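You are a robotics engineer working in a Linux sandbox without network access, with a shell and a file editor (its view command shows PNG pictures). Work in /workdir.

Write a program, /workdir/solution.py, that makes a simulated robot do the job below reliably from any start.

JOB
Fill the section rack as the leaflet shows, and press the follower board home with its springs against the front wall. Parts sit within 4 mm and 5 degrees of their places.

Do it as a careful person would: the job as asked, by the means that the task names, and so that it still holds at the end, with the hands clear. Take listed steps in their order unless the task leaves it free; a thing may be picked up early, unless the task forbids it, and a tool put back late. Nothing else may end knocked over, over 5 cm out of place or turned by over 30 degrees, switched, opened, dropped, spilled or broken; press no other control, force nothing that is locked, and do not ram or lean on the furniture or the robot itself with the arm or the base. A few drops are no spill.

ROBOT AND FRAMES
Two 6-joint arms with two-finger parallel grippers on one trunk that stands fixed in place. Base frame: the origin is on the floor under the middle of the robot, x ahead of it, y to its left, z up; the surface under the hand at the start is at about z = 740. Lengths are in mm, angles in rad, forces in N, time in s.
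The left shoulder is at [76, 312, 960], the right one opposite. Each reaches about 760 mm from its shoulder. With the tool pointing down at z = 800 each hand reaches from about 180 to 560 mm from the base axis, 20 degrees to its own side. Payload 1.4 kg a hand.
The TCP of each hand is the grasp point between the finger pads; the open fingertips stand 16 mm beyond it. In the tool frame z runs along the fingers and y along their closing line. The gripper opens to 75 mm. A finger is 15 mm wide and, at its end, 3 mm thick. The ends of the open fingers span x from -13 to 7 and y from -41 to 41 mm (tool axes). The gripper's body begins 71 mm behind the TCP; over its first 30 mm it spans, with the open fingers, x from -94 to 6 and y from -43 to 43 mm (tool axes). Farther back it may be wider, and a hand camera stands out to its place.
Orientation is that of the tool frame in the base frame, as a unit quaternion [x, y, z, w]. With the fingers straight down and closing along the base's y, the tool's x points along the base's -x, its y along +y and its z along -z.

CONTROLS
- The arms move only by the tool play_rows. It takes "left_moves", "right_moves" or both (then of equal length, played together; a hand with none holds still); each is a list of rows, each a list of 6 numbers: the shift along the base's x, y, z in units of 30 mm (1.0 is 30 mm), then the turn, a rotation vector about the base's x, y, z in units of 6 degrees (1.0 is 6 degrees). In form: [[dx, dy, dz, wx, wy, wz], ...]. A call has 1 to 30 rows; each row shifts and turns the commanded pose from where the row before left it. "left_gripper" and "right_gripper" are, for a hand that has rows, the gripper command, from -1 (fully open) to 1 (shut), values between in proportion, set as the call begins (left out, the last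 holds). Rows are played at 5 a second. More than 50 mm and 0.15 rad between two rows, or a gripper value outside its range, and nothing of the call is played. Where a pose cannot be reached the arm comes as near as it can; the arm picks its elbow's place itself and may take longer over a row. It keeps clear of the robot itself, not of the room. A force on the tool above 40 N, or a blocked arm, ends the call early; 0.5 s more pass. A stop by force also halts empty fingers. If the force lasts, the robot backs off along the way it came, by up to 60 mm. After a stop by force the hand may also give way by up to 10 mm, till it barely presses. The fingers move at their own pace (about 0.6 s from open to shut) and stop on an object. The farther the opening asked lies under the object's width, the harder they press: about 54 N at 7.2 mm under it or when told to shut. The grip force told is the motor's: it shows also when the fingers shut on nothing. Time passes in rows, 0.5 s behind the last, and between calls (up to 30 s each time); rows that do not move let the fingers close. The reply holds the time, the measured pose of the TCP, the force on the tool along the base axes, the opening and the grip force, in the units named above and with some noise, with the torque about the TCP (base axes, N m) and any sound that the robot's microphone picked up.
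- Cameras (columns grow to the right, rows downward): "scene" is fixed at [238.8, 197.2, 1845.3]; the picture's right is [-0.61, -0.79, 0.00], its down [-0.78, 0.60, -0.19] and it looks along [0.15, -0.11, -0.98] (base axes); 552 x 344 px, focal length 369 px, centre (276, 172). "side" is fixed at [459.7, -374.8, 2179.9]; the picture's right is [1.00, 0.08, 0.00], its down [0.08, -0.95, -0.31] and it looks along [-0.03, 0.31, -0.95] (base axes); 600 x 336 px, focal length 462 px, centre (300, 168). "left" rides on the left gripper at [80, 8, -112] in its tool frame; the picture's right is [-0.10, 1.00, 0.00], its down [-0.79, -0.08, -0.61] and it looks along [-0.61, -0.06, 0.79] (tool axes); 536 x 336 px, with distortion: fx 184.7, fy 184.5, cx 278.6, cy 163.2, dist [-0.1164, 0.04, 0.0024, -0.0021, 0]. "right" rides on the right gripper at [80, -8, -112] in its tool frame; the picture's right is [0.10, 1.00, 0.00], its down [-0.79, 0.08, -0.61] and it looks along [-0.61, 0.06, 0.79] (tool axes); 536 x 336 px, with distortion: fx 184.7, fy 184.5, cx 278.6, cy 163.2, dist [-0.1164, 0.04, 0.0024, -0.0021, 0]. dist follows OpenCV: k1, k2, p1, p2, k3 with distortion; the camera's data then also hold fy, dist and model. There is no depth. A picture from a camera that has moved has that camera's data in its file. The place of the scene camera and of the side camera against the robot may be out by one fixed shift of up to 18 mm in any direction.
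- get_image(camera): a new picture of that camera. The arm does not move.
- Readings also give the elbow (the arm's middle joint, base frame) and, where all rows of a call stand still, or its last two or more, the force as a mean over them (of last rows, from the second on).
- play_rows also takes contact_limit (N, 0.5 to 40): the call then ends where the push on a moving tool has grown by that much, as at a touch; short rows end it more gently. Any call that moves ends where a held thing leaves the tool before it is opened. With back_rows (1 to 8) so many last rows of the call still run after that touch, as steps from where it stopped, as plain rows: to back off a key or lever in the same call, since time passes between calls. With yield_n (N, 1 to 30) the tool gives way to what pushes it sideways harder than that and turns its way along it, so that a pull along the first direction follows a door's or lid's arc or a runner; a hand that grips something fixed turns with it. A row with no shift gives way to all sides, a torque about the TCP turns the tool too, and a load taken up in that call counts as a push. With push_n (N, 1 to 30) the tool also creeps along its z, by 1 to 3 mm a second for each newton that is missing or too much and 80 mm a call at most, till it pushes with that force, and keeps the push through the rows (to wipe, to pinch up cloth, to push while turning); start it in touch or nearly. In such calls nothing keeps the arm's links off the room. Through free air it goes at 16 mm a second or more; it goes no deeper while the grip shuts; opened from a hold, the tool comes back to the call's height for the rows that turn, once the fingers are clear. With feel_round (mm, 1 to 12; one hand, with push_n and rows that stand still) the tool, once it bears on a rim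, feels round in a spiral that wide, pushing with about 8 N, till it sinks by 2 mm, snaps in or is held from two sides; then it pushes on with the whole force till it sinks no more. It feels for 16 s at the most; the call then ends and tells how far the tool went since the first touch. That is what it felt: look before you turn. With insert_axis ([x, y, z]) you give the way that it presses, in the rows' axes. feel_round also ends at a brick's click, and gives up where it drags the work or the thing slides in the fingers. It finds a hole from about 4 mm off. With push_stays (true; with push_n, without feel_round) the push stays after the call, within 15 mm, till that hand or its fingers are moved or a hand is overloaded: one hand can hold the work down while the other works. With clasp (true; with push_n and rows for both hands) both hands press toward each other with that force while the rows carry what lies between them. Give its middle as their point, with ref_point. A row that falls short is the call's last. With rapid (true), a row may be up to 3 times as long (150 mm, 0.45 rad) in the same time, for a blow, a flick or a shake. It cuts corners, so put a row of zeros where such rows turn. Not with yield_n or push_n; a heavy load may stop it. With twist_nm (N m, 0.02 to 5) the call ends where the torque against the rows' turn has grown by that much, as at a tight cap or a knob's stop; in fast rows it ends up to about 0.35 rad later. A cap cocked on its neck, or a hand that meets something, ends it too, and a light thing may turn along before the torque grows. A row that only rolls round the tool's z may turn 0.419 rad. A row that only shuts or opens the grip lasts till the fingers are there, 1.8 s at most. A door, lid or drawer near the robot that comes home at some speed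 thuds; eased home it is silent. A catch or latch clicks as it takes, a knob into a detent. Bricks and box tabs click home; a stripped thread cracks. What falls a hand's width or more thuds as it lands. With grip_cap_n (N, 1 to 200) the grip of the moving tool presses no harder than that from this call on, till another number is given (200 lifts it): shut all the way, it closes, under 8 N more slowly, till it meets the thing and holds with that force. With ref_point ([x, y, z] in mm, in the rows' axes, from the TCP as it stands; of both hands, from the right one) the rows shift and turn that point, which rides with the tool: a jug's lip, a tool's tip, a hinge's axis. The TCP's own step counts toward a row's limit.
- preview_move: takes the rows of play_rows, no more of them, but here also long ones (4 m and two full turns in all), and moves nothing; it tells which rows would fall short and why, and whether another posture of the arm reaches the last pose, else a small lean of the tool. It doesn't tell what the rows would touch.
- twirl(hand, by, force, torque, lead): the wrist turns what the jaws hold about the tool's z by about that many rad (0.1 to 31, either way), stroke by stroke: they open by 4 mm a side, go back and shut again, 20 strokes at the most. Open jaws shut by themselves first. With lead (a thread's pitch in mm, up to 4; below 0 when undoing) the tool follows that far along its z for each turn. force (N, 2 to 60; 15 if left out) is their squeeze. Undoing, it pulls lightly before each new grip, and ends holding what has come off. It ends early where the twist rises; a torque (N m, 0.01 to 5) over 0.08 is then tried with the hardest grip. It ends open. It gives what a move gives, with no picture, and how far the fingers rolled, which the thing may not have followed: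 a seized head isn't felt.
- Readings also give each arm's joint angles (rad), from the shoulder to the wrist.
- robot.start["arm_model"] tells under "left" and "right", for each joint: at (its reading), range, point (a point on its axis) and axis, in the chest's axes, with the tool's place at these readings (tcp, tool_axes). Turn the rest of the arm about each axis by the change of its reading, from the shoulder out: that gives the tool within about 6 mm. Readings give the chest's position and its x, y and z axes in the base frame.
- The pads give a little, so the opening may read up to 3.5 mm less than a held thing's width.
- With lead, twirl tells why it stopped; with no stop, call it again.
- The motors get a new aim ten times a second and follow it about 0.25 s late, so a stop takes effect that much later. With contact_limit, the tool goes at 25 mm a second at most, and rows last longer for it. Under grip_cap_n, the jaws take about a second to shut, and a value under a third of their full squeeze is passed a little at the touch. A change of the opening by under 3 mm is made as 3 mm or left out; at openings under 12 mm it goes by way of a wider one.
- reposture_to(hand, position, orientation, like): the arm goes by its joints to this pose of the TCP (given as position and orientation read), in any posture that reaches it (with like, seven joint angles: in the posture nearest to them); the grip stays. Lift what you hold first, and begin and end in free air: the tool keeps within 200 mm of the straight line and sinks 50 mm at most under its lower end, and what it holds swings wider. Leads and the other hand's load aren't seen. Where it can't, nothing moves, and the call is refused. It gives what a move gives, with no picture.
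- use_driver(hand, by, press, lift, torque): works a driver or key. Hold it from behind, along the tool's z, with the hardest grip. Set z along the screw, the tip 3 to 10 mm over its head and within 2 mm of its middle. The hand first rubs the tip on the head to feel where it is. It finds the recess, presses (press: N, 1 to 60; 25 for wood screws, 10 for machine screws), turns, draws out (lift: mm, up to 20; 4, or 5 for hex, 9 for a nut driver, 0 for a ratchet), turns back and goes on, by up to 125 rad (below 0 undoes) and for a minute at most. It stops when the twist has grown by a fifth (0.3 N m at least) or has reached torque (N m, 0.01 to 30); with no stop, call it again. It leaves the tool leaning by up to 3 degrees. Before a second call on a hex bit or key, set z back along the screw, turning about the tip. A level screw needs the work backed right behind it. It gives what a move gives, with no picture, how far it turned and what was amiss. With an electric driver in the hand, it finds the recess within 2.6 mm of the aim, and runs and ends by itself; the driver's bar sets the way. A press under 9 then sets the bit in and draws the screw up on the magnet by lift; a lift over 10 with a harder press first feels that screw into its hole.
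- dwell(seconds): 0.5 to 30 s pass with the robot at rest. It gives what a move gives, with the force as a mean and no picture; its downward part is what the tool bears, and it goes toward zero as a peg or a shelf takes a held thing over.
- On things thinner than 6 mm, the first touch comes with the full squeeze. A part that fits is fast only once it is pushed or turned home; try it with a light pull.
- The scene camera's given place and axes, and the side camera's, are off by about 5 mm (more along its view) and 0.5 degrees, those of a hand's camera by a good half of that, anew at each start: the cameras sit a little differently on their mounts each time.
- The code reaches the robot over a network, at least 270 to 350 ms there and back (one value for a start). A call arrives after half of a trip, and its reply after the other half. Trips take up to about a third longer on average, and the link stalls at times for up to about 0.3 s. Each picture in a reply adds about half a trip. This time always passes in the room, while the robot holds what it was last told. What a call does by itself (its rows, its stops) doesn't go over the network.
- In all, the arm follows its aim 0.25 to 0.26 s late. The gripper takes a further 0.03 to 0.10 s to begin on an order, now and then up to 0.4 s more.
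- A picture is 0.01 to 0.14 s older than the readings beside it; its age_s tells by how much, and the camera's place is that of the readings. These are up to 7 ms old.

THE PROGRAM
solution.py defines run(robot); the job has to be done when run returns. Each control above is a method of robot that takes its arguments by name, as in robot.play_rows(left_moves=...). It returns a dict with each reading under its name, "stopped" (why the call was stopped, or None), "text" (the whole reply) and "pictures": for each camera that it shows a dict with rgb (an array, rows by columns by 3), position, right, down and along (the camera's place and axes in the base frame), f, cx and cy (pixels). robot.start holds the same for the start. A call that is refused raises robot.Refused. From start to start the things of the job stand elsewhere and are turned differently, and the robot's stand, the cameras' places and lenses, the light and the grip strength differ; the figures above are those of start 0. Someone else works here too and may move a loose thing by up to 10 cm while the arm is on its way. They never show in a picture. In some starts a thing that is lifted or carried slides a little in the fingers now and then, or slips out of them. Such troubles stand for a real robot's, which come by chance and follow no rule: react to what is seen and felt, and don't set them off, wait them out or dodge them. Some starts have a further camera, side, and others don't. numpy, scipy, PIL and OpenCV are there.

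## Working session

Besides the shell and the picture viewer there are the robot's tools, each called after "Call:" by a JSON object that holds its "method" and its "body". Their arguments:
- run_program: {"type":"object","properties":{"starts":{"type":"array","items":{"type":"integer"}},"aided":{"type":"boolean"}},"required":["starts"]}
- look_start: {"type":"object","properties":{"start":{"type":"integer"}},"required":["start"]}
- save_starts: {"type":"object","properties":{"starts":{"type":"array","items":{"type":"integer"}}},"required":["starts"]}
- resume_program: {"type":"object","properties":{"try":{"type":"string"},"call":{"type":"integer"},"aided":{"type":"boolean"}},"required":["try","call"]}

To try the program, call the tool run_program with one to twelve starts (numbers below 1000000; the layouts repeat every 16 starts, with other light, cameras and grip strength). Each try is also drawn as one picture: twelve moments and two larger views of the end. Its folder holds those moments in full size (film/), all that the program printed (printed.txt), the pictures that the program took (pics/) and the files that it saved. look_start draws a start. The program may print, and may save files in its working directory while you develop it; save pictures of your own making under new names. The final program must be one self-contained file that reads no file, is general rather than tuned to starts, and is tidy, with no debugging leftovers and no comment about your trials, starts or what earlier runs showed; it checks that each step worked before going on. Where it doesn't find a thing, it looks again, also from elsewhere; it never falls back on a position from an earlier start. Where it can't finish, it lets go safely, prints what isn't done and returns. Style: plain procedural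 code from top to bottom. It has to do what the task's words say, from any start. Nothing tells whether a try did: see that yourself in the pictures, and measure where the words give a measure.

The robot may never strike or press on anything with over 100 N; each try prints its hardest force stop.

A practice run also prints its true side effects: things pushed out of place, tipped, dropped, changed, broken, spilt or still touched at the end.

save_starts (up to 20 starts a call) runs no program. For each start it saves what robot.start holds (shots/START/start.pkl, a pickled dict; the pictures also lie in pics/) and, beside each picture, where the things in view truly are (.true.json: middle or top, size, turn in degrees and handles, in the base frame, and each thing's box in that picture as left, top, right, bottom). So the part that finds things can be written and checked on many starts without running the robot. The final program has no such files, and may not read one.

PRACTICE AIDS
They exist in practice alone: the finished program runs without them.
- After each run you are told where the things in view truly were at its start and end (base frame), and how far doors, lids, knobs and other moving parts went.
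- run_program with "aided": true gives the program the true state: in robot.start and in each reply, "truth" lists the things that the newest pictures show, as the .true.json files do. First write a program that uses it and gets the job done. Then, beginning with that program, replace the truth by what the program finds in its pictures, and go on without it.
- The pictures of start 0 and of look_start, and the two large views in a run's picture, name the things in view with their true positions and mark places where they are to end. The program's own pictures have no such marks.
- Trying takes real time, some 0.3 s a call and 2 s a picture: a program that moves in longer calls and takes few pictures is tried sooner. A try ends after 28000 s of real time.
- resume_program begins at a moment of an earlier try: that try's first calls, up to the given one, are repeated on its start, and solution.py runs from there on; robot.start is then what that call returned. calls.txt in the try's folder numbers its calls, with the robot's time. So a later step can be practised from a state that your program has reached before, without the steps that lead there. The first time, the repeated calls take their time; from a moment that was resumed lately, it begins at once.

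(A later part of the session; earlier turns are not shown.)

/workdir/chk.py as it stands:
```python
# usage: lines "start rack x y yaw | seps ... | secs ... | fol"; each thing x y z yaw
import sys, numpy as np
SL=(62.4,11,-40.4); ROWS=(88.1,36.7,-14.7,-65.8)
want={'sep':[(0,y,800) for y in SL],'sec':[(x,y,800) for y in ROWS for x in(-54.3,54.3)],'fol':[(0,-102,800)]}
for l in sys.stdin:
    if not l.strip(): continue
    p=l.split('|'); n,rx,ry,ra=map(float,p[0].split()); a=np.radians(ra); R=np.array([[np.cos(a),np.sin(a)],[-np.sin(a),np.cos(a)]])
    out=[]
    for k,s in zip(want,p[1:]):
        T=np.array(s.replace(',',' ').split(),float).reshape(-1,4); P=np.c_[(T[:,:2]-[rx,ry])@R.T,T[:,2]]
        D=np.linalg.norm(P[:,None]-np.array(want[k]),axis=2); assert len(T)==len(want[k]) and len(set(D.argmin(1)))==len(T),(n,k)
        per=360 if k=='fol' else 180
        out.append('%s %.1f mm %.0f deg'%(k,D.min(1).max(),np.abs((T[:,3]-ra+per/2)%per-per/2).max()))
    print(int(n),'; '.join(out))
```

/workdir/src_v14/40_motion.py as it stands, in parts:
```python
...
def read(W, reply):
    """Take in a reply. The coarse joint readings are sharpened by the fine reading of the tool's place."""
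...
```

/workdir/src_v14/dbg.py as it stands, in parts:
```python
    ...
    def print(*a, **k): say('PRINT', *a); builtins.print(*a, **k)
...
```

Call:
{"method": "run_program", "body": {"starts": [233,234,235,236,237,238,239,240,241,242,243,244]}}

```text
start 233: the program ran to its end; ended at 1653 s after 704 calls; force stops 0; side effects: none; picture: runs/069_start233/film.png
truly, at the start (base frame, mm): section rack middle [506.0, 78.0, 798.0], turned -96.0 degrees; separator middle [475.0, 489.0, 792.0], turned 0.0 degrees; separator middle [475.0, 456.0, 792.0], turned 0.0 degrees; separator middle [475.0, 421.0, 792.0], turned 0.0 degrees; comb section middle [556.0, 321.0, 794.0], turned -88.0 degrees; comb section middle [561.0, -131.0, 794.0], turned -85.0 degrees; comb section middle [480.0, 304.0, 794.0], turned -93.0 degrees; comb section middle [480.0, -126.0, 794.0], turned -90.0 degrees; comb section middle [404.0, 326.0, 794.0], turned -93.0 degrees; comb section middle [398.0, -145.0, 794.0], turned -94.0 degrees; comb section middle [291.0, 330.0, 794.0], turned -118.0 degrees; comb section middle [283.0, -72.0, 794.0], turned -108.0 degrees; sprung follower board middle [475.0, -254.0, 802.0], turned -180.0 degrees
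truly, at the end (base frame, mm): section rack middle [500.0, 100.0, 798.0], turned -95.0 degrees; separator middle [563.0, 93.0, 800.0], turned -95.0 degrees; separator middle [512.0, 98.0, 800.0], turned -95.0 degrees; separator middle [460.0, 104.0, 800.0], turned -95.0 degrees; comb section middle [490.0, 156.0, 800.0], turned -95.0 degrees; comb section middle [439.0, 160.0, 800.0], turned -95.0 degrees; comb section middle [584.0, 38.0, 800.0], turned -95.0 degrees; comb section middle [480.0, 48.0, 800.0], turned -95.0 degrees; comb section middle [594.0, 146.0, 800.0], turned 85.0 degrees; comb section middle [428.0, 52.0, 800.0], turned -95.0 degrees; comb section middle [543.0, 151.0, 800.0], turned -95.0 degrees; comb section middle [533.0, 43.0, 800.0], turned -95.0 degrees; sprung follower board middle [399.0, 110.0, 801.0], turned -95.0 degrees

start 234: the program ran to its end; ended at 1456 s after 584 calls; force stops 0; side effects: none; picture: runs/069_start234/film.png
truly, at the start (base frame, mm): section rack middle [441.0, -26.0, 798.0], turned -86.0 degrees; separator middle [475.0, 389.0, 792.0], turned 0.0 degrees; separator middle [475.0, 356.0, 792.0], turned 0.0 degrees; separator middle [475.0, 321.0, 792.0], turned 0.0 degrees; comb section middle [564.0, 188.0, 794.0], turned -90.0 degrees; comb section middle [568.0, -246.0, 794.0], turned -94.0 degrees; comb section middle [475.0, 210.0, 794.0], turned -87.0 degrees; comb section middle [492.0, -231.0, 794.0], turned -86.0 degrees; comb section middle [394.0, 215.0, 794.0], turned 87.0 degrees; comb section middle [402.0, -255.0, 794.0], turned -100.0 degrees; comb section middle [310.0, 223.0, 794.0], turned -90.0 degrees; comb section middle [311.0, -272.0, 794.0],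 turned -94.0 degrees; sprung follower board middle [475.0, -354.0, 802.0], turned -180.0 degrees
truly, at the end (base frame, mm): section rack middle [437.0, -40.0, 798.0], turned -86.0 degrees; separator middle [448.0, -38.0, 800.0], turned -86.0 degrees; separator middle [500.0, -35.0, 800.0], turned -86.0 degrees; separator middle [397.0, -44.0, 800.0], turned -86.0 degrees; comb section middle [376.0, -99.0, 800.0], turned -86.0 degrees; comb section middle [471.0, 17.0, 800.0], turned -86.0 degrees; comb section middle [367.0, 10.0, 800.0], turned 94.0 degrees; comb section middle [478.0, -92.0, 800.0], turned 94.0 degrees; comb section middle [419.0, 13.0, 800.0], turned -86.0 degrees; comb section middle [530.0, -88.0, 800.0], turned 94.0 degrees; comb section middle [427.0, -95.0, 800.0], turned -86.0 degrees; comb section middle [522.0, 21.0, 800.0], turned 94.0 degrees; sprung follower board middle [335.0, -47.0, 801.0], turned -86.0 degrees

start 235: the program ran to its end; ended at 1639 s after 696 calls; force stops 0; side effects: none; picture: runs/069_start235/film.png
truly, at the start (base frame, mm): section rack middle [453.0, 82.0, 798.0], turned -88.0 degrees; separator middle [425.0, 489.0, 792.0], turned 0.0 degrees; separator middle [425.0, 456.0, 792.0], turned 0.0 degrees; separator middle [425.0, 421.0, 792.0], turned 0.0 degrees; comb section middle [541.0, 314.0, 794.0], turned -123.0 degrees; comb section middle [595.0, -128.0, 794.0], turned -175.0 degrees; comb section middle [442.0, 322.0, 794.0], turned -86.0 degrees; comb section middle [444.0, -163.0, 794.0], turned -58.0 degrees; comb section middle [346.0, 289.0, 794.0], turned -86.0 degrees; comb section middle [348.0, -118.0, 794.0], turned -82.0 degrees; comb section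 middle [245.0, 196.0, 794.0], turned -74.0 degrees; comb section middle [215.0, -8.0, 794.0], turned -90.0 degrees; sprung follower board middle [425.0, -254.0, 802.0], turned -180.0 degrees; leaflet middle [720.0, 212.0, 873.0], turned -93.0 degrees
truly, at the end (base frame, mm): section rack middle [448.0, 89.0, 798.0], turned -88.0 degrees; separator middle [408.0, 88.0, 800.0], turned -88.0 degrees; separator middle [459.0, 89.0, 800.0], turned -88.0 degrees; separator middle [511.0, 91.0, 800.0], turned -88.0 degrees; comb section middle [432.0, 143.0, 800.0], turned 92.0 degrees; comb section middle [384.0, 32.0, 800.0], turned -88.0 degrees; comb section middle [538.0, 38.0, 800.0], turned 92.0 degrees; comb section middle [434.0, 35.0, 800.0], turned 92.0 degrees; comb section middle [535.0, 147.0, 800.0], turned 92.0 degrees; comb section middle [487.0, 37.0, 800.0], turned -88.0 degrees; comb section middle [484.0, 145.0, 800.0], turned 92.0 degrees; comb section middle [380.0, 141.0, 800.0], turned 92.0 degrees; sprung follower board middle [346.0, 85.0, 801.0], turned -88.0 degrees

start 236: the program ran to its end; ended at 1598 s after 709 calls; force stops 0; side effects: none; picture: runs/069_start236/film.png
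truly, at the start (base frame, mm): section rack middle [495.0, -64.0, 798.0], turned -86.0 degrees; separator middle [525.0, 339.0, 792.0], turned 0.0 degrees; separator middle [525.0, 306.0, 792.0], turned 0.0 degrees; separator middle [525.0, 271.0, 792.0], turned 0.0 degrees; comb section middle [624.0, 190.0, 794.0], turned -103.0 degrees; comb section middle [639.0, -283.0, 794.0], turned -81.0 degrees; comb section middle [538.0, 138.0, 794.0], turned -77.0 degrees; comb section middle [549.0, -303.0, 794.0], turned -106.0 degrees; comb section middle [449.0, 151.0, 794.0], turned -99.0 degrees; comb section middle [447.0, -270.0, 794.0], turned -95.0 degrees; comb section middle [333.0, 171.0, 794.0], turned -74.0 degrees; comb section middle [313.0, -241.0, 794.0], turned -86.0 degrees; sprung follower board middle [525.0, -404.0, 802.0], turned -180.0 degrees
truly, at the end (base frame, mm): section rack middle [488.0, -61.0, 798.0], turned -86.0 degrees; separator middle [551.0, -58.0, 800.0], turned -86.0 degrees; separator middle [500.0, -62.0, 800.0], turned -86.0 degrees; separator middle [448.0, -64.0, 800.0], turned -86.0 degrees; comb section middle [418.0, -11.0, 800.0], turned -86.0 degrees; comb section middle [425.0, -118.0, 800.0], turned 93.0 degrees; comb section middle [477.0, -116.0, 800.0], turned -86.0 degrees; comb section middle [529.0, -114.0, 800.0], turned -86.0 degrees; comb section middle [470.0, -7.0, 800.0], turned 94.0 degrees; comb section middle [573.0, -2.0, 800.0], turned -86.0 degrees; comb section middle [523.0, -5.0, 800.0], turned -86.0 degrees; comb section middle [580.0, -111.0, 800.0], turned 94.0 degrees; sprung follower board middle [386.0, -68.0, 801.0], turned -86.0 degrees

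start 237: the program ran to its end; ended at 1463 s after 598 calls; force stops 0; side effects: none; picture: runs/069_start237/film.png
truly, at the start (base frame, mm): section rack middle [431.0, 11.0, 798.0], turned -87.0 degrees; separator middle [425.0, 389.0, 792.0], turned 0.0 degrees; separator middle [425.0, 356.0, 792.0], turned 0.0 degrees; separator middle [425.0, 321.0, 792.0], turned 0.0 degrees; comb section middle [521.0, 237.0, 794.0], turned -88.0 degrees; comb section middle [506.0, -247.0, 794.0], turned -99.0 degrees; comb section middle [436.0, 223.0, 794.0], turned -97.0 degrees; comb section middle [420.0, -251.0, 794.0], turned -93.0 degrees; comb section middle [346.0, 226.0, 794.0], turned -88.0 degrees; comb section middle [334.0, -218.0, 794.0], turned -90.0 degrees; comb section middle [268.0, 237.0, 794.0], turned -89.0 degrees; comb section middle [245.0, -208.0, 794.0], turned -82.0 degrees; sprung follower board middle [425.0, -354.0, 802.0], turned -180.0 degrees
truly, at the end (base frame, mm): section rack middle [413.0, -2.0, 798.0], turned -86.0 degrees; separator middle [424.0, -1.0, 800.0], turned -86.0 degrees; separator middle [373.0, -5.0, 800.0], turned -86.0 degrees; separator middle [476.0, 1.0, 800.0], turned -86.0 degrees; comb section middle [342.0, 48.0, 800.0], turned 94.0 degrees; comb section middle [350.0, -60.0, 800.0], turned -87.0 degrees; comb section middle [498.0, 58.0, 800.0], turned 94.0 degrees; comb section middle [505.0, -51.0, 800.0], turned 94.0 degrees; comb section middle [447.0, 55.0, 800.0], turned 94.0 degrees; comb section middle [454.0, -54.0, 800.0], turned -86.0 degrees; comb section middle [395.0, 51.0, 800.0], turned 94.0 degrees; comb section middle [402.0, -57.0, 800.0], turned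 93.0 degrees; sprung follower board middle [311.0, -9.0, 801.0], turned -86.0 degrees

start 238: the program ran to its end; ended at 1440 s after 597 calls; force stops 0; side effects: none; picture: runs/069_start238/film.png
truly, at the start (base frame, mm): section rack middle [400.0, -49.0, 798.0], turned -92.0 degrees; separator middle [425.0, 339.0, 792.0], turned 0.0 degrees; separator middle [425.0, 306.0, 792.0], turned 0.0 degrees; separator middle [425.0, 271.0, 792.0], turned 0.0 degrees; comb section middle [505.0, 185.0, 794.0], turned -96.0 degrees; comb section middle [517.0, -300.0, 794.0], turned -90.0 degrees; comb section middle [429.0, 167.0, 794.0], turned -94.0 degrees; comb section middle [439.0, -274.0, 794.0], turned -79.0 degrees; comb section middle [350.0, 168.0, 794.0], turned -82.0 degrees; comb section middle [355.0, -303.0, 794.0], turned -86.0 degrees; comb section middle [233.0, 193.0, 794.0], turned -93.0 degrees; comb section middle [241.0, -267.0, 794.0], turned -98.0 degrees; sprung follower board middle [425.0, -404.0, 802.0], turned -180.0 degrees
truly, at the end (base frame, mm): section rack middle [400.0, -49.0, 798.0], turned -92.0 degrees; separator middle [463.0, -52.0, 800.0], turned -92.0 degrees; separator middle [412.0, -50.0, 800.0], turned -92.0 degrees; separator middle [360.0, -48.0, 800.0], turned -92.0 degrees; comb section middle [334.0, -100.0, 800.0], turned 88.0 degrees; comb section middle [440.0, 4.0, 800.0], turned -92.0 degrees; comb section middle [337.0, 8.0, 800.0], turned 88.0 degrees; comb section middle [487.0, -106.0, 800.0], turned -92.0 degrees; comb section middle [490.0, 3.0, 800.0], turned -92.0 degrees; comb section middle [436.0, -105.0, 800.0], turned 88.0 degrees; comb section middle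 [388.0, 6.0, 800.0], turned -92.0 degrees; comb section middle [384.0, -103.0, 800.0], turned -92.0 degrees; sprung follower board middle [298.0, -46.0, 801.0], turned -91.0 degrees

start 239: the program ran to its end; ended at 1759 s after 772 calls; force stops 0; side effects: none; picture: runs/069_start239/film.png
truly, at the start (base frame, mm): section rack middle [485.0, 102.0, 798.0], turned -94.0 degrees; separator middle [525.0, 489.0, 792.0], turned 0.0 degrees; separator middle [525.0, 456.0, 792.0], turned 0.0 degrees; separator middle [525.0, 421.0, 792.0], turned 0.0 degrees; comb section middle [685.0, 230.0, 794.0], turned -89.0 degrees; comb section middle [676.0, -135.0, 794.0], turned -89.0 degrees; comb section middle [539.0, 304.0, 794.0], turned -94.0 degrees; comb section middle [584.0, -130.0, 794.0], turned -87.0 degrees; comb section middle [463.0, 326.0, 794.0], turned -86.0 degrees; comb section middle [456.0, -106.0, 794.0], turned -90.0 degrees; comb section middle [351.0, 328.0, 794.0], turned -90.0 degrees; comb section middle [360.0, -145.0, 794.0], turned -121.0 degrees; sprung follower board middle [525.0, -254.0, 802.0], turned -180.0 degrees; divider middle [405.0, -798.0, 800.0], turned 0.0 degrees
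truly, at the end (base frame, mm): section rack middle [467.0, 119.0, 798.0], turned -94.0 degrees; separator middle [427.0, 121.0, 800.0], turned -94.0 degrees; separator middle [478.0, 118.0, 800.0], turned -94.0 degrees; separator middle [530.0, 115.0, 800.0], turned -94.0 degrees; comb section middle [405.0, 178.0, 800.0], turned 86.0 degrees; comb section middle [396.0, 70.0, 800.0], turned 86.0 degrees; comb section middle [509.0, 171.0, 800.0], turned -94.0 degrees; comb section middle [456.0, 173.0, 800.0], turned 86.0 degrees; comb section middle [552.0, 58.0, 800.0], turned -94.0 degrees; comb section middle [449.0, 65.0, 800.0], turned -94.0 degrees; comb section middle [559.0, 168.0, 800.0], turned 86.0 degrees; comb section middle [501.0, 63.0, 800.0], turned -94.0 degrees; sprung follower board middle [365.0, 126.0, 801.0], turned -94.0 degrees

start 240: the program ran to its end; ended at 1913 s after 800 calls; force stops 0; side effects: none; picture: runs/069_start240/film.png
truly, at the start (base frame, mm): section rack middle [501.0, 31.0, 798.0], turned 3.0 degrees; separator middle [475.0, 439.0, 792.0], turned 0.0 degrees; separator middle [475.0, 406.0, 792.0], turned 0.0 degrees; separator middle [475.0, 371.0, 792.0], turned 0.0 degrees; comb section middle [625.0, 242.0, 794.0], turned -67.0 degrees; comb section middle [648.0, -176.0, 794.0], turned -82.0 degrees; comb section middle [508.0, 280.0, 794.0], turned -81.0 degrees; comb section middle [498.0, -173.0, 794.0], turned -80.0 degrees; comb section middle [396.0, 282.0, 794.0], turned -97.0 degrees; comb section middle [403.0, -178.0, 794.0], turned -89.0 degrees; comb section middle [299.0, 291.0, 794.0], turned -68.0 degrees; comb section middle [306.0, -75.0, 794.0], turned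 -100.0 degrees; sprung follower board middle [475.0, -304.0, 802.0], turned -180.0 degrees
truly, at the end (base frame, mm): section rack middle [485.0, 34.0, 798.0], turned 3.0 degrees; separator middle [486.0, -7.0, 800.0], turned 3.0 degrees; separator middle [484.0, 44.0, 800.0], turned 3.0 degrees; separator middle [481.0, 97.0, 800.0], turned 3.0 degrees; comb section middle [541.0, -29.0, 800.0], turned -177.0 degrees; comb section middle [433.0, -35.0, 800.0], turned -177.0 degrees; comb section middle [534.0, 125.0, 800.0], turned -177.0 degrees; comb section middle [431.0, 16.0, 800.0], turned -177.0 degrees; comb section middle [426.0, 119.0, 800.0], turned -177.0 degrees; comb section middle [539.0, 22.0, 800.0], turned -177.0 degrees; comb section middle [428.0, 67.0, 800.0], turned -177.0 degrees; comb section middle [536.0, 73.0, 800.0], turned 3.0 degrees; sprung follower board middle [490.0, -68.0, 801.0], turned 3.0 degrees
Taking a fresh look, since the left hand does not come to its goal.

start 241: the program ran to its end; ended at 1363 s after 603 calls; force stops 0; side effects: none; picture: runs/069_start241/film.png
truly, at the start (base frame, mm): section rack middle [486.0, 77.0, 798.0], turned -90.0 degrees; separator middle [475.0, 489.0, 792.0], turned 0.0 degrees; separator middle [475.0, 456.0, 792.0], turned 0.0 degrees; separator middle [475.0, 421.0, 792.0], turned 0.0 degrees; comb section middle [561.0, 332.0, 794.0], turned -93.0 degrees; comb section middle [580.0, -123.0, 794.0], turned -92.0 degrees; comb section middle [476.0, 335.0, 794.0], turned -82.0 degrees; comb section middle [487.0, -129.0, 794.0], turned -88.0 degrees; comb section middle [398.0, 310.0, 794.0], turned -86.0 degrees; comb section middle [402.0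, -158.0, 794.0], turned -102.0 degrees; comb section middle [329.0, 268.0, 794.0], turned -91.0 degrees; comb section middle [298.0, -12.0, 794.0], turned -75.0 degrees; sprung follower board middle [475.0, -254.0, 802.0], turned -180.0 degrees; divider middle [355.0, -798.0, 800.0], turned 0.0 degrees
truly, at the end (base frame, mm): section rack middle [473.0, 61.0, 798.0], turned -90.0 degrees; separator middle [536.0, 62.0, 800.0], turned -90.0 degrees; separator middle [433.0, 61.0, 800.0], turned -90.0 degrees; separator middle [484.0, 62.0, 800.0], turned -90.0 degrees; comb section middle [458.0, 116.0, 800.0], turned -89.0 degrees; comb section middle [405.0, 114.0, 800.0], turned -90.0 degrees; comb section middle [510.0, 117.0, 800.0], turned 90.0 degrees; comb section middle [458.0, 7.0, 800.0], turned -90.0 degrees; comb section middle [561.0, 117.0, 800.0], turned 90.0 degrees; comb section middle [406.0, 6.0, 800.0], turned -90.0 degrees; comb section middle [562.0, 8.0, 800.0], turned -90.0 degrees; comb section middle [511.0, 8.0, 800.0], turned -90.0 degrees; sprung follower board middle [371.0, 61.0, 801.0], turned -90.0 degrees

start 242: the program ran to its end; ended at 1616 s after 687 calls; force stops 0; side effects: none; picture: runs/069_start242/film.png
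truly, at the start (base frame, mm): section rack middle [481.0, 37.0, 798.0], turned -99.0 degrees; separator middle [475.0, 439.0, 792.0], turned 0.0 degrees; separator middle [475.0, 406.0, 792.0], turned 0.0 degrees; separator middle [475.0, 371.0, 792.0], turned 0.0 degrees; comb section middle [603.0, 273.0, 794.0], turned -66.0 degrees; comb section middle [621.0, -177.0, 794.0], turned -118.0 degrees; comb section middle [497.0, 266.0, 794.0], turned -93.0 degrees; comb section middle [517.0, -205.0, 794.0], turned -86.0 degrees; comb section middle [397.0, 265.0, 794.0], turned -80.0 degrees; comb section middle [443.0, -215.0, 794.0], turned -95.0 degrees; comb section middle [306.0, 277.0, 794.0], turned -79.0 degrees; comb section middle [303.0, -189.0, 794.0], turned -70.0 degrees; sprung follower board middle [475.0, -304.0, 802.0], turned -180.0 degrees
truly, at the end (base frame, mm): section rack middle [474.0, 50.0, 798.0], turned -98.0 degrees; separator middle [434.0, 56.0, 800.0], turned -98.0 degrees; separator middle [485.0, 48.0, 800.0], turned -98.0 degrees; separator middle [536.0, 40.0, 800.0], turned -98.0 degrees; comb section middle [467.0, 105.0, 800.0], turned -98.0 degrees; comb section middle [416.0, 113.0, 800.0], turned -98.0 degrees; comb section middle [519.0, 99.0, 800.0], turned -98.0 degrees; comb section middle [452.0, -2.0, 800.0], turned 82.0 degrees; comb section middle [570.0, 91.0, 800.0], turned 82.0 degrees; comb section middle [399.0, 6.0, 800.0], turned 81.0 degrees; comb section middle [554.0, -16.0, 800.0], turned 82.0 degrees; comb section middle [504.0, -8.0, 800.0], turned -98.0 degrees; sprung follower board middle [373.0, 65.0, 801.0], turned -98.0 degrees
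Taking a fresh look, since the rack is not where it should be.

start 243: the program ran to its end; ended at 1563 s after 656 calls; force stops 0; side effects: none; picture: runs/069_start243/film.png
truly, at the start (base frame, mm): section rack middle [448.0, -11.0, 798.0], turned -81.0 degrees; separator middle [425.0, 389.0, 792.0], turned 0.0 degrees; separator middle [425.0, 356.0, 792.0], turned 0.0 degrees; separator middle [425.0, 321.0, 792.0], turned 0.0 degrees; comb section middle [570.0, 219.0, 794.0], turned -69.0 degrees; comb section middle [578.0, -240.0, 794.0], turned -91.0 degrees; comb section middle [429.0, 204.0, 794.0], turned -81.0 degrees; comb section middle [455.0, -238.0, 794.0], turned -77.0 degrees; comb section middle [352.0, 227.0, 794.0], turned -92.0 degrees; comb section middle [353.0, -228.0, 794.0], turned -86.0 degrees; comb section middle [237.0, 223.0, 794.0], turned -80.0 degrees; comb section middle [254.0, -197.0, 794.0], turned 176.0 degrees; sprung follower board middle [425.0, -354.0, 802.0], turned -180.0 degrees
truly, at the end (base frame, mm): section rack middle [425.0, 10.0, 798.0], turned -83.0 degrees; separator middle [488.0, 18.0, 800.0], turned -83.0 degrees; separator middle [437.0, 12.0, 800.0], turned -83.0 degrees; separator middle [385.0, 5.0, 800.0], turned -83.0 degrees; comb section middle [366.0, -52.0, 800.0], turned -83.0 degrees; comb section middle [404.0, 62.0, 800.0], turned -83.0 degrees; comb section middle [507.0, 74.0, 800.0], turned -83.0 degrees; comb section middle [520.0, -34.0, 800.0], turned 97.0 degrees; comb section middle [456.0, 67.0, 800.0], turned 97.0 degrees; comb section middle [470.0, -40.0, 800.0], turned 97.0 degrees; comb section middle [353.0, 56.0, 800.0], turned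 -83.0 degrees; comb section middle [417.0, -46.0, 800.0], turned -83.0 degrees; sprung follower board middle [324.0, -3.0, 801.0], turned -83.0 degrees
Taking a fresh look, since the right arm has been stopped (stopped in row 7 (right hand): the held thing left the tool; the commanded pose is now the measured one).

start 244: the program ran to its end; ended at 1470 s after 623 calls; force stops 0; side effects: none; picture: runs/069_start244/film.png
truly, at the start (base frame, mm): section rack middle [440.0, 129.0, 798.0], turned -89.0 degrees; separator middle [425.0, 539.0, 792.0], turned 0.0 degrees; separator middle [425.0, 506.0, 792.0], turned 0.0 degrees; separator middle [425.0, 471.0, 792.0], turned 0.0 degrees; comb section middle [542.0, 344.0, 794.0], turned 153.0 degrees; comb section middle [539.0, -92.0, 794.0], turned -103.0 degrees; comb section middle [429.0, 326.0, 794.0], turned -104.0 degrees; comb section middle [448.0, -79.0, 794.0], turned -90.0 degrees; comb section middle [346.0, 341.0, 794.0], turned -82.0 degrees; comb section middle [349.0, -112.0, 794.0], turned 108.0 degrees; comb section middle [240.0, 387.0, 794.0], turned -97.0 degrees; comb section middle [240.0, -99.0, 794.0], turned -120.0 degrees; sprung follower board middle [425.0, -204.0, 802.0], turned -180.0 degrees
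truly, at the end (base frame, mm): section rack middle [431.0, 133.0, 798.0], turned -88.0 degrees; separator middle [442.0, 133.0, 800.0], turned -88.0 degrees; separator middle [390.0, 131.0, 800.0], turned -88.0 degrees; separator middle [494.0, 135.0, 800.0], turned -88.0 degrees; comb section middle [470.0, 79.0, 800.0], turned 92.0 degrees; comb section middle [362.0, 184.0, 800.0], turned -88.0 degrees; comb section middle [518.0, 191.0, 800.0], turned 92.0 degrees; comb section middle [366.0, 76.0, 800.0], turned -88.0 degrees; comb section middle [521.0, 82.0, 800.0], turned 92.0 degrees; comb section middle [417.0, 78.0, 800.0], turned 92.0 degrees; comb section middle [467.0, 189.0, 800.0], turned 92.0 degrees; comb section middle [414.0, 187.0, 800.0], turned -88.0 degrees; sprung follower board middle [329.0, 130.0, 801.0], turned -88.0 degrees; divider middle [305.0, -748.0, 800.0], turned 0.0 degrees; mini frame middle [480.0, -743.0, 799.0], turned 0.0 degrees
```

```bash
cd /workdir && ls runs/069_start233 && python3 chk.py <<'E'
233 500 100 -95|563 93 800 -95,512 98 800 -95,460 104 800 -95|490 156 800 -95,439 160 800 -95,584 38 800 -95,480 48 800 -95,594 146 800 85,428 52 800 -95,543 151 800 -95,533 43 800 -95|399 110 801 -95
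234 437 -40 -86|448 -38 800 -86,500 -35 800 -86,397 -44 800 -86|376 -99 800 -86,471 17 800 -86,367 10 800 94,478 -92 800 94,419 13 800 -86,530 -88 800 94,427 -95 800 -86,522 21 800 94|335 -47 801 -86
235 448 89 -88|408 88 800 -88,459 89 800 -88,511 91 800 -88|432 143 800 92,384 32 800 -88,538 38 800 92,434 35 800 92,535 147 800 92,487 37 800 -88,484 145 800 92,380 141 800 92|346 85 801 -88
236 488 -61 -86|551 -58 800 -86,500 -62 800 -86,448 -64 800 -86|418 -11 800 -86,425 -118 800 93,477 -116 800 -86,529 -114 800 -86,470 -7 800 94,573 -2 800 -86,523 -5 800 -86,580 -111 800 94|386 -68 801 -86
237 413 -2 -86|424 -1 800 -86,373 -5 800 -86,476 1 800 -86|342 48 800 94,350 -60 800 -87,498 58 800 94,505 -51 800 94,447 55 800 94,454 -54 800 -86,395 51 800 94,402 -57 800 93|311 -9 801 -86
238 400 -49 -92|463 -52 800 -92,412 -50 800 -92,360 -48 800 -92|334 -100 800 88,440 4 800 -92,337 8 800 88,487 -106 800 -92,490 3 800 -92,436 -105 800 88,388 6 800 -92,384 -103 800 -92|298 -46 801 -91
239 467 119 -94|427 121 800 -94,478 118 800 -94,530 115 800 -94|405 178 800 86,396 70 800 86,509 171 800 -94,456 173 800 86,552 58 800 -94,449 65 800 -94,559 168 800 86,501 63 800 -94|365 126 801 -94
240 485 34 3|486 -7 800 3,484 44 800 3,481 97 800 3|541 -29 800 -177,433 -35 800 -177,534 125 800 -177,431 16 800 -177,426 119 800 -177,539 22 800 -177,428 67 800 -177,536 73 800 3|490 -68 801 3
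241 473 61 -90|536 62 800 -90,433 61 800 -90,484 62 800 -90|458 116 800 -89,405 114 800 -90,510 117 800 90,458 7 800 -90,561 117 800 90,406 6 800 -90,562 8 800 -90,511 8 800 -90|371 61 801 -90
242 474 50 -98|434 56 800 -98,485 48 800 -98,536 40 800 -98|467 105 800 -98,416 113 800 -98,519 99 800 -98,452 -2 800 82,570 91 800 82,399 6 800 81,554 -16 800 82,504 -8 800 -98|373 65 801 -98
243 425 10 -83|488 18 800 -83,437 12 800 -83,385 5 800 -83|366 -52 800 -83,404 62 800 -83,507 74 800 -83,520 -34 800 97,456 67 800 97,470 -40 800 97,353 56 800 -83,417 -46 800 -83|324 -3 801 -83
244 431 133 -88|442 133 800 -88,390 131 800 -88,494 135 800 -88|470 79 800 92,362 184 800 -88,518 191 800 92,366 76 800 -88,521 82 800 92,417 78 800 92,467 189 800 92,414 187 800 -88|329 130 801 -88
E
for s in 240 242 243; do echo == $s; cat runs/069_start$s/printed.txt; done; grep -n -i "stop\|left the" runs/069_start243/calls.txt | head; sed -n 1,5p runs/069_start243/calls.txt
```

```text
calls.txt
film
film.png
pics
printed.txt
solution.py
233 sep 1.8 mm 0 deg; sec 1.8 mm 0 deg; fol 1.6 mm 0 deg
234 sep 1.2 mm 0 deg; sec 1.3 mm 0 deg; fol 1.0 mm 0 deg
235 sep 0.7 mm 0 deg; sec 1.4 mm 0 deg; fol 1.1 mm 0 deg
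236 sep 2.0 mm 0 deg; sec 2.3 mm 1 deg; fol 1.0 mm 0 deg
237 sep 1.5 mm 0 deg; sec 1.6 mm 1 deg; fol 1.0 mm 0 deg
238 sep 1.2 mm 0 deg; sec 1.9 mm 0 deg; fol 1.1 mm 1 deg
239 sep 0.9 mm 0 deg; sec 1.7 mm 0 deg; fol 1.0 mm 0 deg
240 sep 1.3 mm 0 deg; sec 1.7 mm 0 deg; fol 1.1 mm 0 deg
241 sep 1.2 mm 0 deg; sec 2.6 mm 1 deg; fol 1.0 mm 0 deg
242 sep 1.3 mm 0 deg; sec 2.4 mm 1 deg; fol 1.3 mm 0 deg
243 sep 1.3 mm 0 deg; sec 2.0 mm 0 deg; fol 1.2 mm 0 deg
244 sep 0.9 mm 0 deg; sec 1.7 mm 0 deg; fol 1.1 mm 0 deg
== 240
Taking a fresh look, since the left hand does not come to its goal.
== 242
Taking a fresh look, since the rack is not where it should be.
== 243
Taking a fresh look, since the right arm has been stopped (stopped in row 7 (right hand): the held thing left the tool; the commanded pose is now the measured one).
1 3.1 s play_rows
2 4.2 s reposture_to
3 7.6 s play_rows
4 8.7 s reposture_to
5 10.5 s play_rows
```

View /workdir/runs/069_start243/film.png

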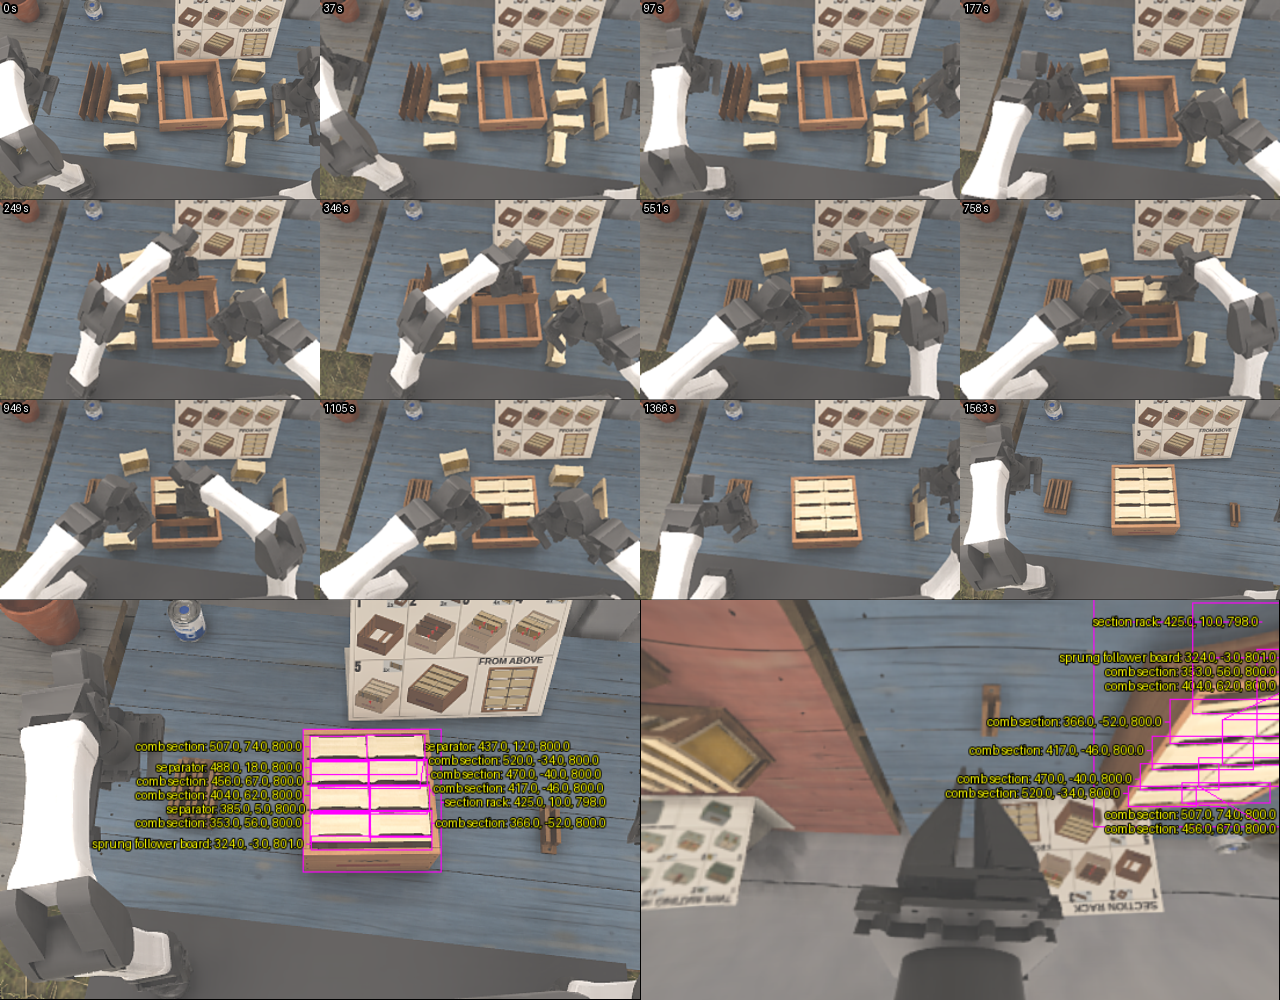

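```bash
cd /workdir && python3 - <<'E'
import glob,re
for f in sorted(glob.glob('runs/0*/out.txt')):
    L=open(f,errors='ignore').read().split('\n'); last=None; k=0
    for i,l in enumerate(L):
        if l.startswith('-- '): last=l; k+=1
        if l.startswith('TROUBLE') and ('left the tool' in l or 'slipped' in l):
            m=re.search(r'row (\d+)',l)
            print(f.split('/')[1],k,(last or '')[3:75],'|',m and m[1],l.split(' in ')[-1][-50:])
E
grep -l "left the tool" runs/0*/printed.txt | wc -l; sed -n 585,612p runs/069_start243/calls.txt
```

```text
023_start13 10 section 8 at [ 246. -206.] right cost 0.2 G [  1.4  -0.  114.4] [ -0.  1 | 12 run>fill_rack>insert>travel>follow>play
028_start13 0  | 1 run>travel>follow>play
039_start96 4 separator 11 at [472. 370.] left cost 0.0 G [ 0.   0.  82.5] [180.   0.  | 5 k>fill_rack>insert>enter_separator>dip>follow>play
041_start112 7 section 6 at [508. 276.] left cost 0.2 G [ -1.4   0.  114.4] [180.  10.  | 16 run>work>fill_rack>insert>travel>follow>play
041_start113 1 section 6 at [303. -10.] right cost 0.9 G [  0.    0.  114.5] [180.   0. | 24 k>bring_rack_near>move>set_down>travel>follow>play
041_start120 9 section 1 at [433. 206.] left cost 0.2 G [  1.4  -0.  114.4] [ -0.  10.  | 6 n>work>fill_rack>fetch>lift>go_through>follow>play
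041_start120 11 section 9 at [359. 224.] left cost 2.3 G [  3.6  -0.5 111.6] [   3.5   3 | 6 run>work>fill_rack>insert>travel>follow>play
041_start120 12 section 10 at [510. 227.] left cost 2.5 G [ 12.1  -0.  113.1] [ -0.  35. | 8 rk>put_back>set_down>settle>go_through>follow>play
043_start116 6 section 3 at [353. 341.] left cost 1.3 G [ -2.7  -0.5 112.2] [  -2.3  -2 | 10 run>work>clear_hands>park>travel>follow>play
043_start118 5 section 2 at [434. 356.] left cost 1.3 G [ -2.7  -0.5 112.2] [  -2.3  -2 | 9 rk>put_back>set_down>settle>go_through>follow>play
043_start131 5 section 1 at [ 356. -225.] right cost 0.5 G [ -1.1   0.5 112.7] [  0.9 - | 6 ill_rack>fetch>pick_up>lift>go_through>follow>play
043_start131 6 section 4 at [ 358. -233.] right cost 0.5 G [  1.1  -0.5 112.7] [-179.1  | 6 run>work>fill_rack>insert>travel>follow>play
043_start131 8 section 6 at [355. 231.] left cost 1.3 G [  9.7   0.5 112.4] [ -1.8  19. | 6 ill_rack>fetch>pick_up>lift>go_through>follow>play
043_start131 11 section 6 at [ 243. -198.] right cost 0.2 G [ -1.4   0.  114.4] [ -0. -1 | 6 ill_rack>fetch>pick_up>lift>go_through>follow>play
043_start131 17 lying section 12 at [ 382. -218.] right cost 6.8 G [-52.5  10.9  46.4] [ | 12 >fill_rack>fetch>pick_up>move>set_down>follow>play
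043_start132 12 section 6 at [542. -93.] right cost 2.3 G [ -2.7   0.  114. ] [180.  20. | 29 ack>fetch>pick_up>move>set_down>travel>follow>play
044_start142 5 section 1 at [ 435. -278.] right cost 0.7 G [  1.6  -0.5 112.6] [   1.3  | 9 run>work>fill_rack>insert>travel>follow>play
049_start120 5 section 2 at [ 469. -266.] right cost 0.0 G [  0.    0.  105.5] [ -0.    | 9 run>work>fill_rack>insert>travel>follow>play
050_start144 7 section 5 at [510. 277.] left cost 0.7 G [  0.3   0.  105.6] [180.  20.  | 6 ill_rack>fetch>pick_up>lift>go_through>follow>play
051_start156 11 section 6 at [459. 152.] left cost 0.5 G [ -7.2   0.  105.5] [180.  15.  | 12 run>work>fill_rack>insert>travel>follow>play
051_start158 4 section 1 at [ 434. -279.] right cost 0.4 G [  0.3  -0.  105.5] [ -0. -1 | 15 run>work>fill_rack>insert>travel>follow>play
058_start186 7 section 2 at [ 491. -232.] right cost 5.1 G [  3.   -2.  100.5] [-171.8  | 5 run>work>fill_rack>insert>travel>follow>play
058_start186 12 section 8 at [473. 210.] left cost 1.8 G [ -1.3  -0.2 104.2] [ -2.9  29. | 12 run>work>fill_rack>insert>travel>follow>play
061_start196 7 section 2 at [303.  72.] right cost 5.9 G [ -1.4   0.  114.4] [180.  10. | 6 run>seat_parts>lift>go_through>follow>play
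061_start196 15 section 2 at [323.  71.] left cost 7.0 G [ -0.   -0.8 111.1] [  -0.    0 | 5 run>lift>go_through>follow>play
062_start203 10 section 6 at [237. 280.] left cost 0.0 G [ -0.1   0.  105.5] [ -0.   5.  | 15 run>work>fill_rack>insert>travel>follow>play
068_start230 13 follower 9 at [ 430. -207.] right cost 1.8 G [ 14.5  -0.  110. ] [ -0.   | 6 run>work>fill_rack>insert>travel>follow>play
18
585 1405.1 s play_rows
586 1408.2 s play_rows
587 1408.5 s get_image
588 1409.0 s get_image
589 1414.8 s play_rows
590 1415.1 s get_image
591 1415.6 s get_image
592 1422.1 s play_rows
593 1424.5 s play_rows
594 1426.4 s play_rows
595 1428.4 s play_rows
596 1432.5 s play_rows
597 1432.8 s get_image
598 1433.3 s get_image
599 1437.1 s play_rows
600 1439.1 s play_rows
601 1439.5 s get_image
602 1440.0 s get_image
603 1442.9 s play_rows
604 1444.8 s play_rows
605 1446.6 s play_rows
606 1449.7 s play_rows
607 1452.9 s play_rows
608 1453.3 s get_image
609 1453.8 s get_image
610 1460.5 s play_rows
611 1462.8 s play_rows
612 1468.2 s play_rows
```

```bash
cd /workdir && grep -n reposture runs/069_start243/calls.txt; ls runs/069_start243/pics | grep png | tail -50 | tr '\n' ' '; sed -n 525,548p runs/069_start243/calls.txt; grep -n reposture runs/069_start240/calls.txt runs/069_start242/calls.txt
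```

```text
2:2 4.2 s reposture_to
4:4 8.7 s reposture_to
415:415 979.4 s reposture_to
417:417 986.1 s reposture_to
650:650 1548.1 s reposture_to
652:652 1555.4 s reposture_to
654:654 1559.1 s reposture_to
656:656 1562.8 s reposture_to
558_left.png 563_left.png 565_left.png 566_right.png 569_left.png 570_right.png 574_left.png 575_right.png 577_left.png 578_right.png 584_left.png 585_right.png 590_left.png 595_left.png 601_left.png 602_right.png 604_left.png 605_right.png 609_left.png 610_right.png 612_left.png 613_right.png 619_left.png 620_right.png 626_right.png 631_right.png 634_left.png 635_right.png 638_left.png 639_right.png 644_left.png 645_right.png 647_left.png 648_right.png 654_left.png 655_right.png 659_left.png 660_right.png 666_left.png 667_right.png 672_left.png 673_right.png 687_left.png 688_right.png 693_left.png 694_right.png 700_left.png 701_right.png 705_left.png 706_right.png 525 1254.5 s play_rows
526 1256.3 s play_rows
527 1258.4 s play_rows
528 1262.4 s play_rows
529 1262.8 s get_image
530 1263.3 s get_image
531 1272.7 s play_rows
532 1274.5 s play_rows
533 1281.2 s play_rows
534 1283.2 s play_rows
535 1283.6 s get_image
536 1286.0 s play_rows
537 1288.2 s play_rows
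538 1290.3 s play_rows
539 1292.5 s play_rows
540 1292.9 s get_image
541 1300.3 s play_rows
542 1303.5 s play_rows
543 1307.2 s play_rows
544 1309.0 s play_rows
545 1309.4 s get_image
546 1309.9 s get_image
547 1314.2 s play_rows
548 1314.5 s get_image
runs/069_start240/calls.txt:2:2 4.6 s reposture_to
runs/069_start240/calls.txt:4:4 9.0 s reposture_to
runs/069_start240/calls.txt:504:504 1198.8 s reposture_to
runs/069_start240/calls.txt:506:506 1205.1 s reposture_to
runs/069_start240/calls.txt:794:794 1897.6 s reposture_to
runs/069_start240/calls.txt:796:796 1905.2 s reposture_to
runs/069_start240/calls.txt:798:798 1909.0 s reposture_to
runs/069_start240/calls.txt:800:800 1912.8 s reposture_to
runs/069_start242/calls.txt:2:2 4.3 s reposture_to
runs/069_start242/calls.txt:4:4 11.0 s reposture_to
runs/069_start242/calls.txt:77:77 226.9 s reposture_to
runs/069_start242/calls.txt:79:79 234.8 s reposture_to
runs/069_start242/calls.txt:681:681 1601.5 s reposture_to
runs/069_start242/calls.txt:683:683 1608.1 s reposture_to
runs/069_start242/calls.txt:685:685 1611.8 s reposture_to
runs/069_start242/calls.txt:687:687 1615.5 s reposture_to
```

```bash
cd /workdir && sed -n 400,425p runs/069_start243/calls.txt | tr '\n' ';'; echo; python3 - <<'E'
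import glob,json,os,cv2,numpy as np
d='runs/069_start243/'
P=sorted(glob.glob(d+'pics/*.png'))
calls=[l.split() for l in open(d+'calls.txt') if 'get_image' in l]
P=[p for p in P if not os.path.basename(p).startswith('000')]
print(len(P),len(calls))
sel=[(p,c) for p,c in zip(P[-len(calls):],calls) if 955<float(c[1])<1040][:9]
ims=[]
for p,c in sel:
    im=cv2.imread(p); cv2.putText(im,c[1]+' '+os.path.basename(p),(5,15),0,.5,(0,255,255),1); ims.append(im)
while len(ims)%3: ims.append(0*ims[0])
cv2.imwrite('v/slip243.png',np.vstack([np.hstack(ims[i:i+3]) for i in range(0,len(ims),3)]))
E
```

```text
400 941.2 s play_rows;401 945.3 s play_rows;402 945.6 s get_image;403 946.1 s get_image;404 951.0 s play_rows;405 952.9 s play_rows;406 958.8 s play_rows;407 960.6 s play_rows;408 961.0 s get_image;409 963.3 s play_rows;410 965.5 s play_rows;411 967.5 s play_rows;412 969.6 s play_rows;413 972.1 s play_rows;414 978.3 s play_rows;415 979.4 s reposture_to;416 985.0 s play_rows;417 986.1 s reposture_to;418 987.9 s play_rows;419 990.6 s play_rows;420 990.9 s get_image;421 995.8 s play_rows;422 996.1 s get_image;423 1000.0 s play_rows;424 1000.3 s get_image;425 1003.9 s play_rows;
211 211
```

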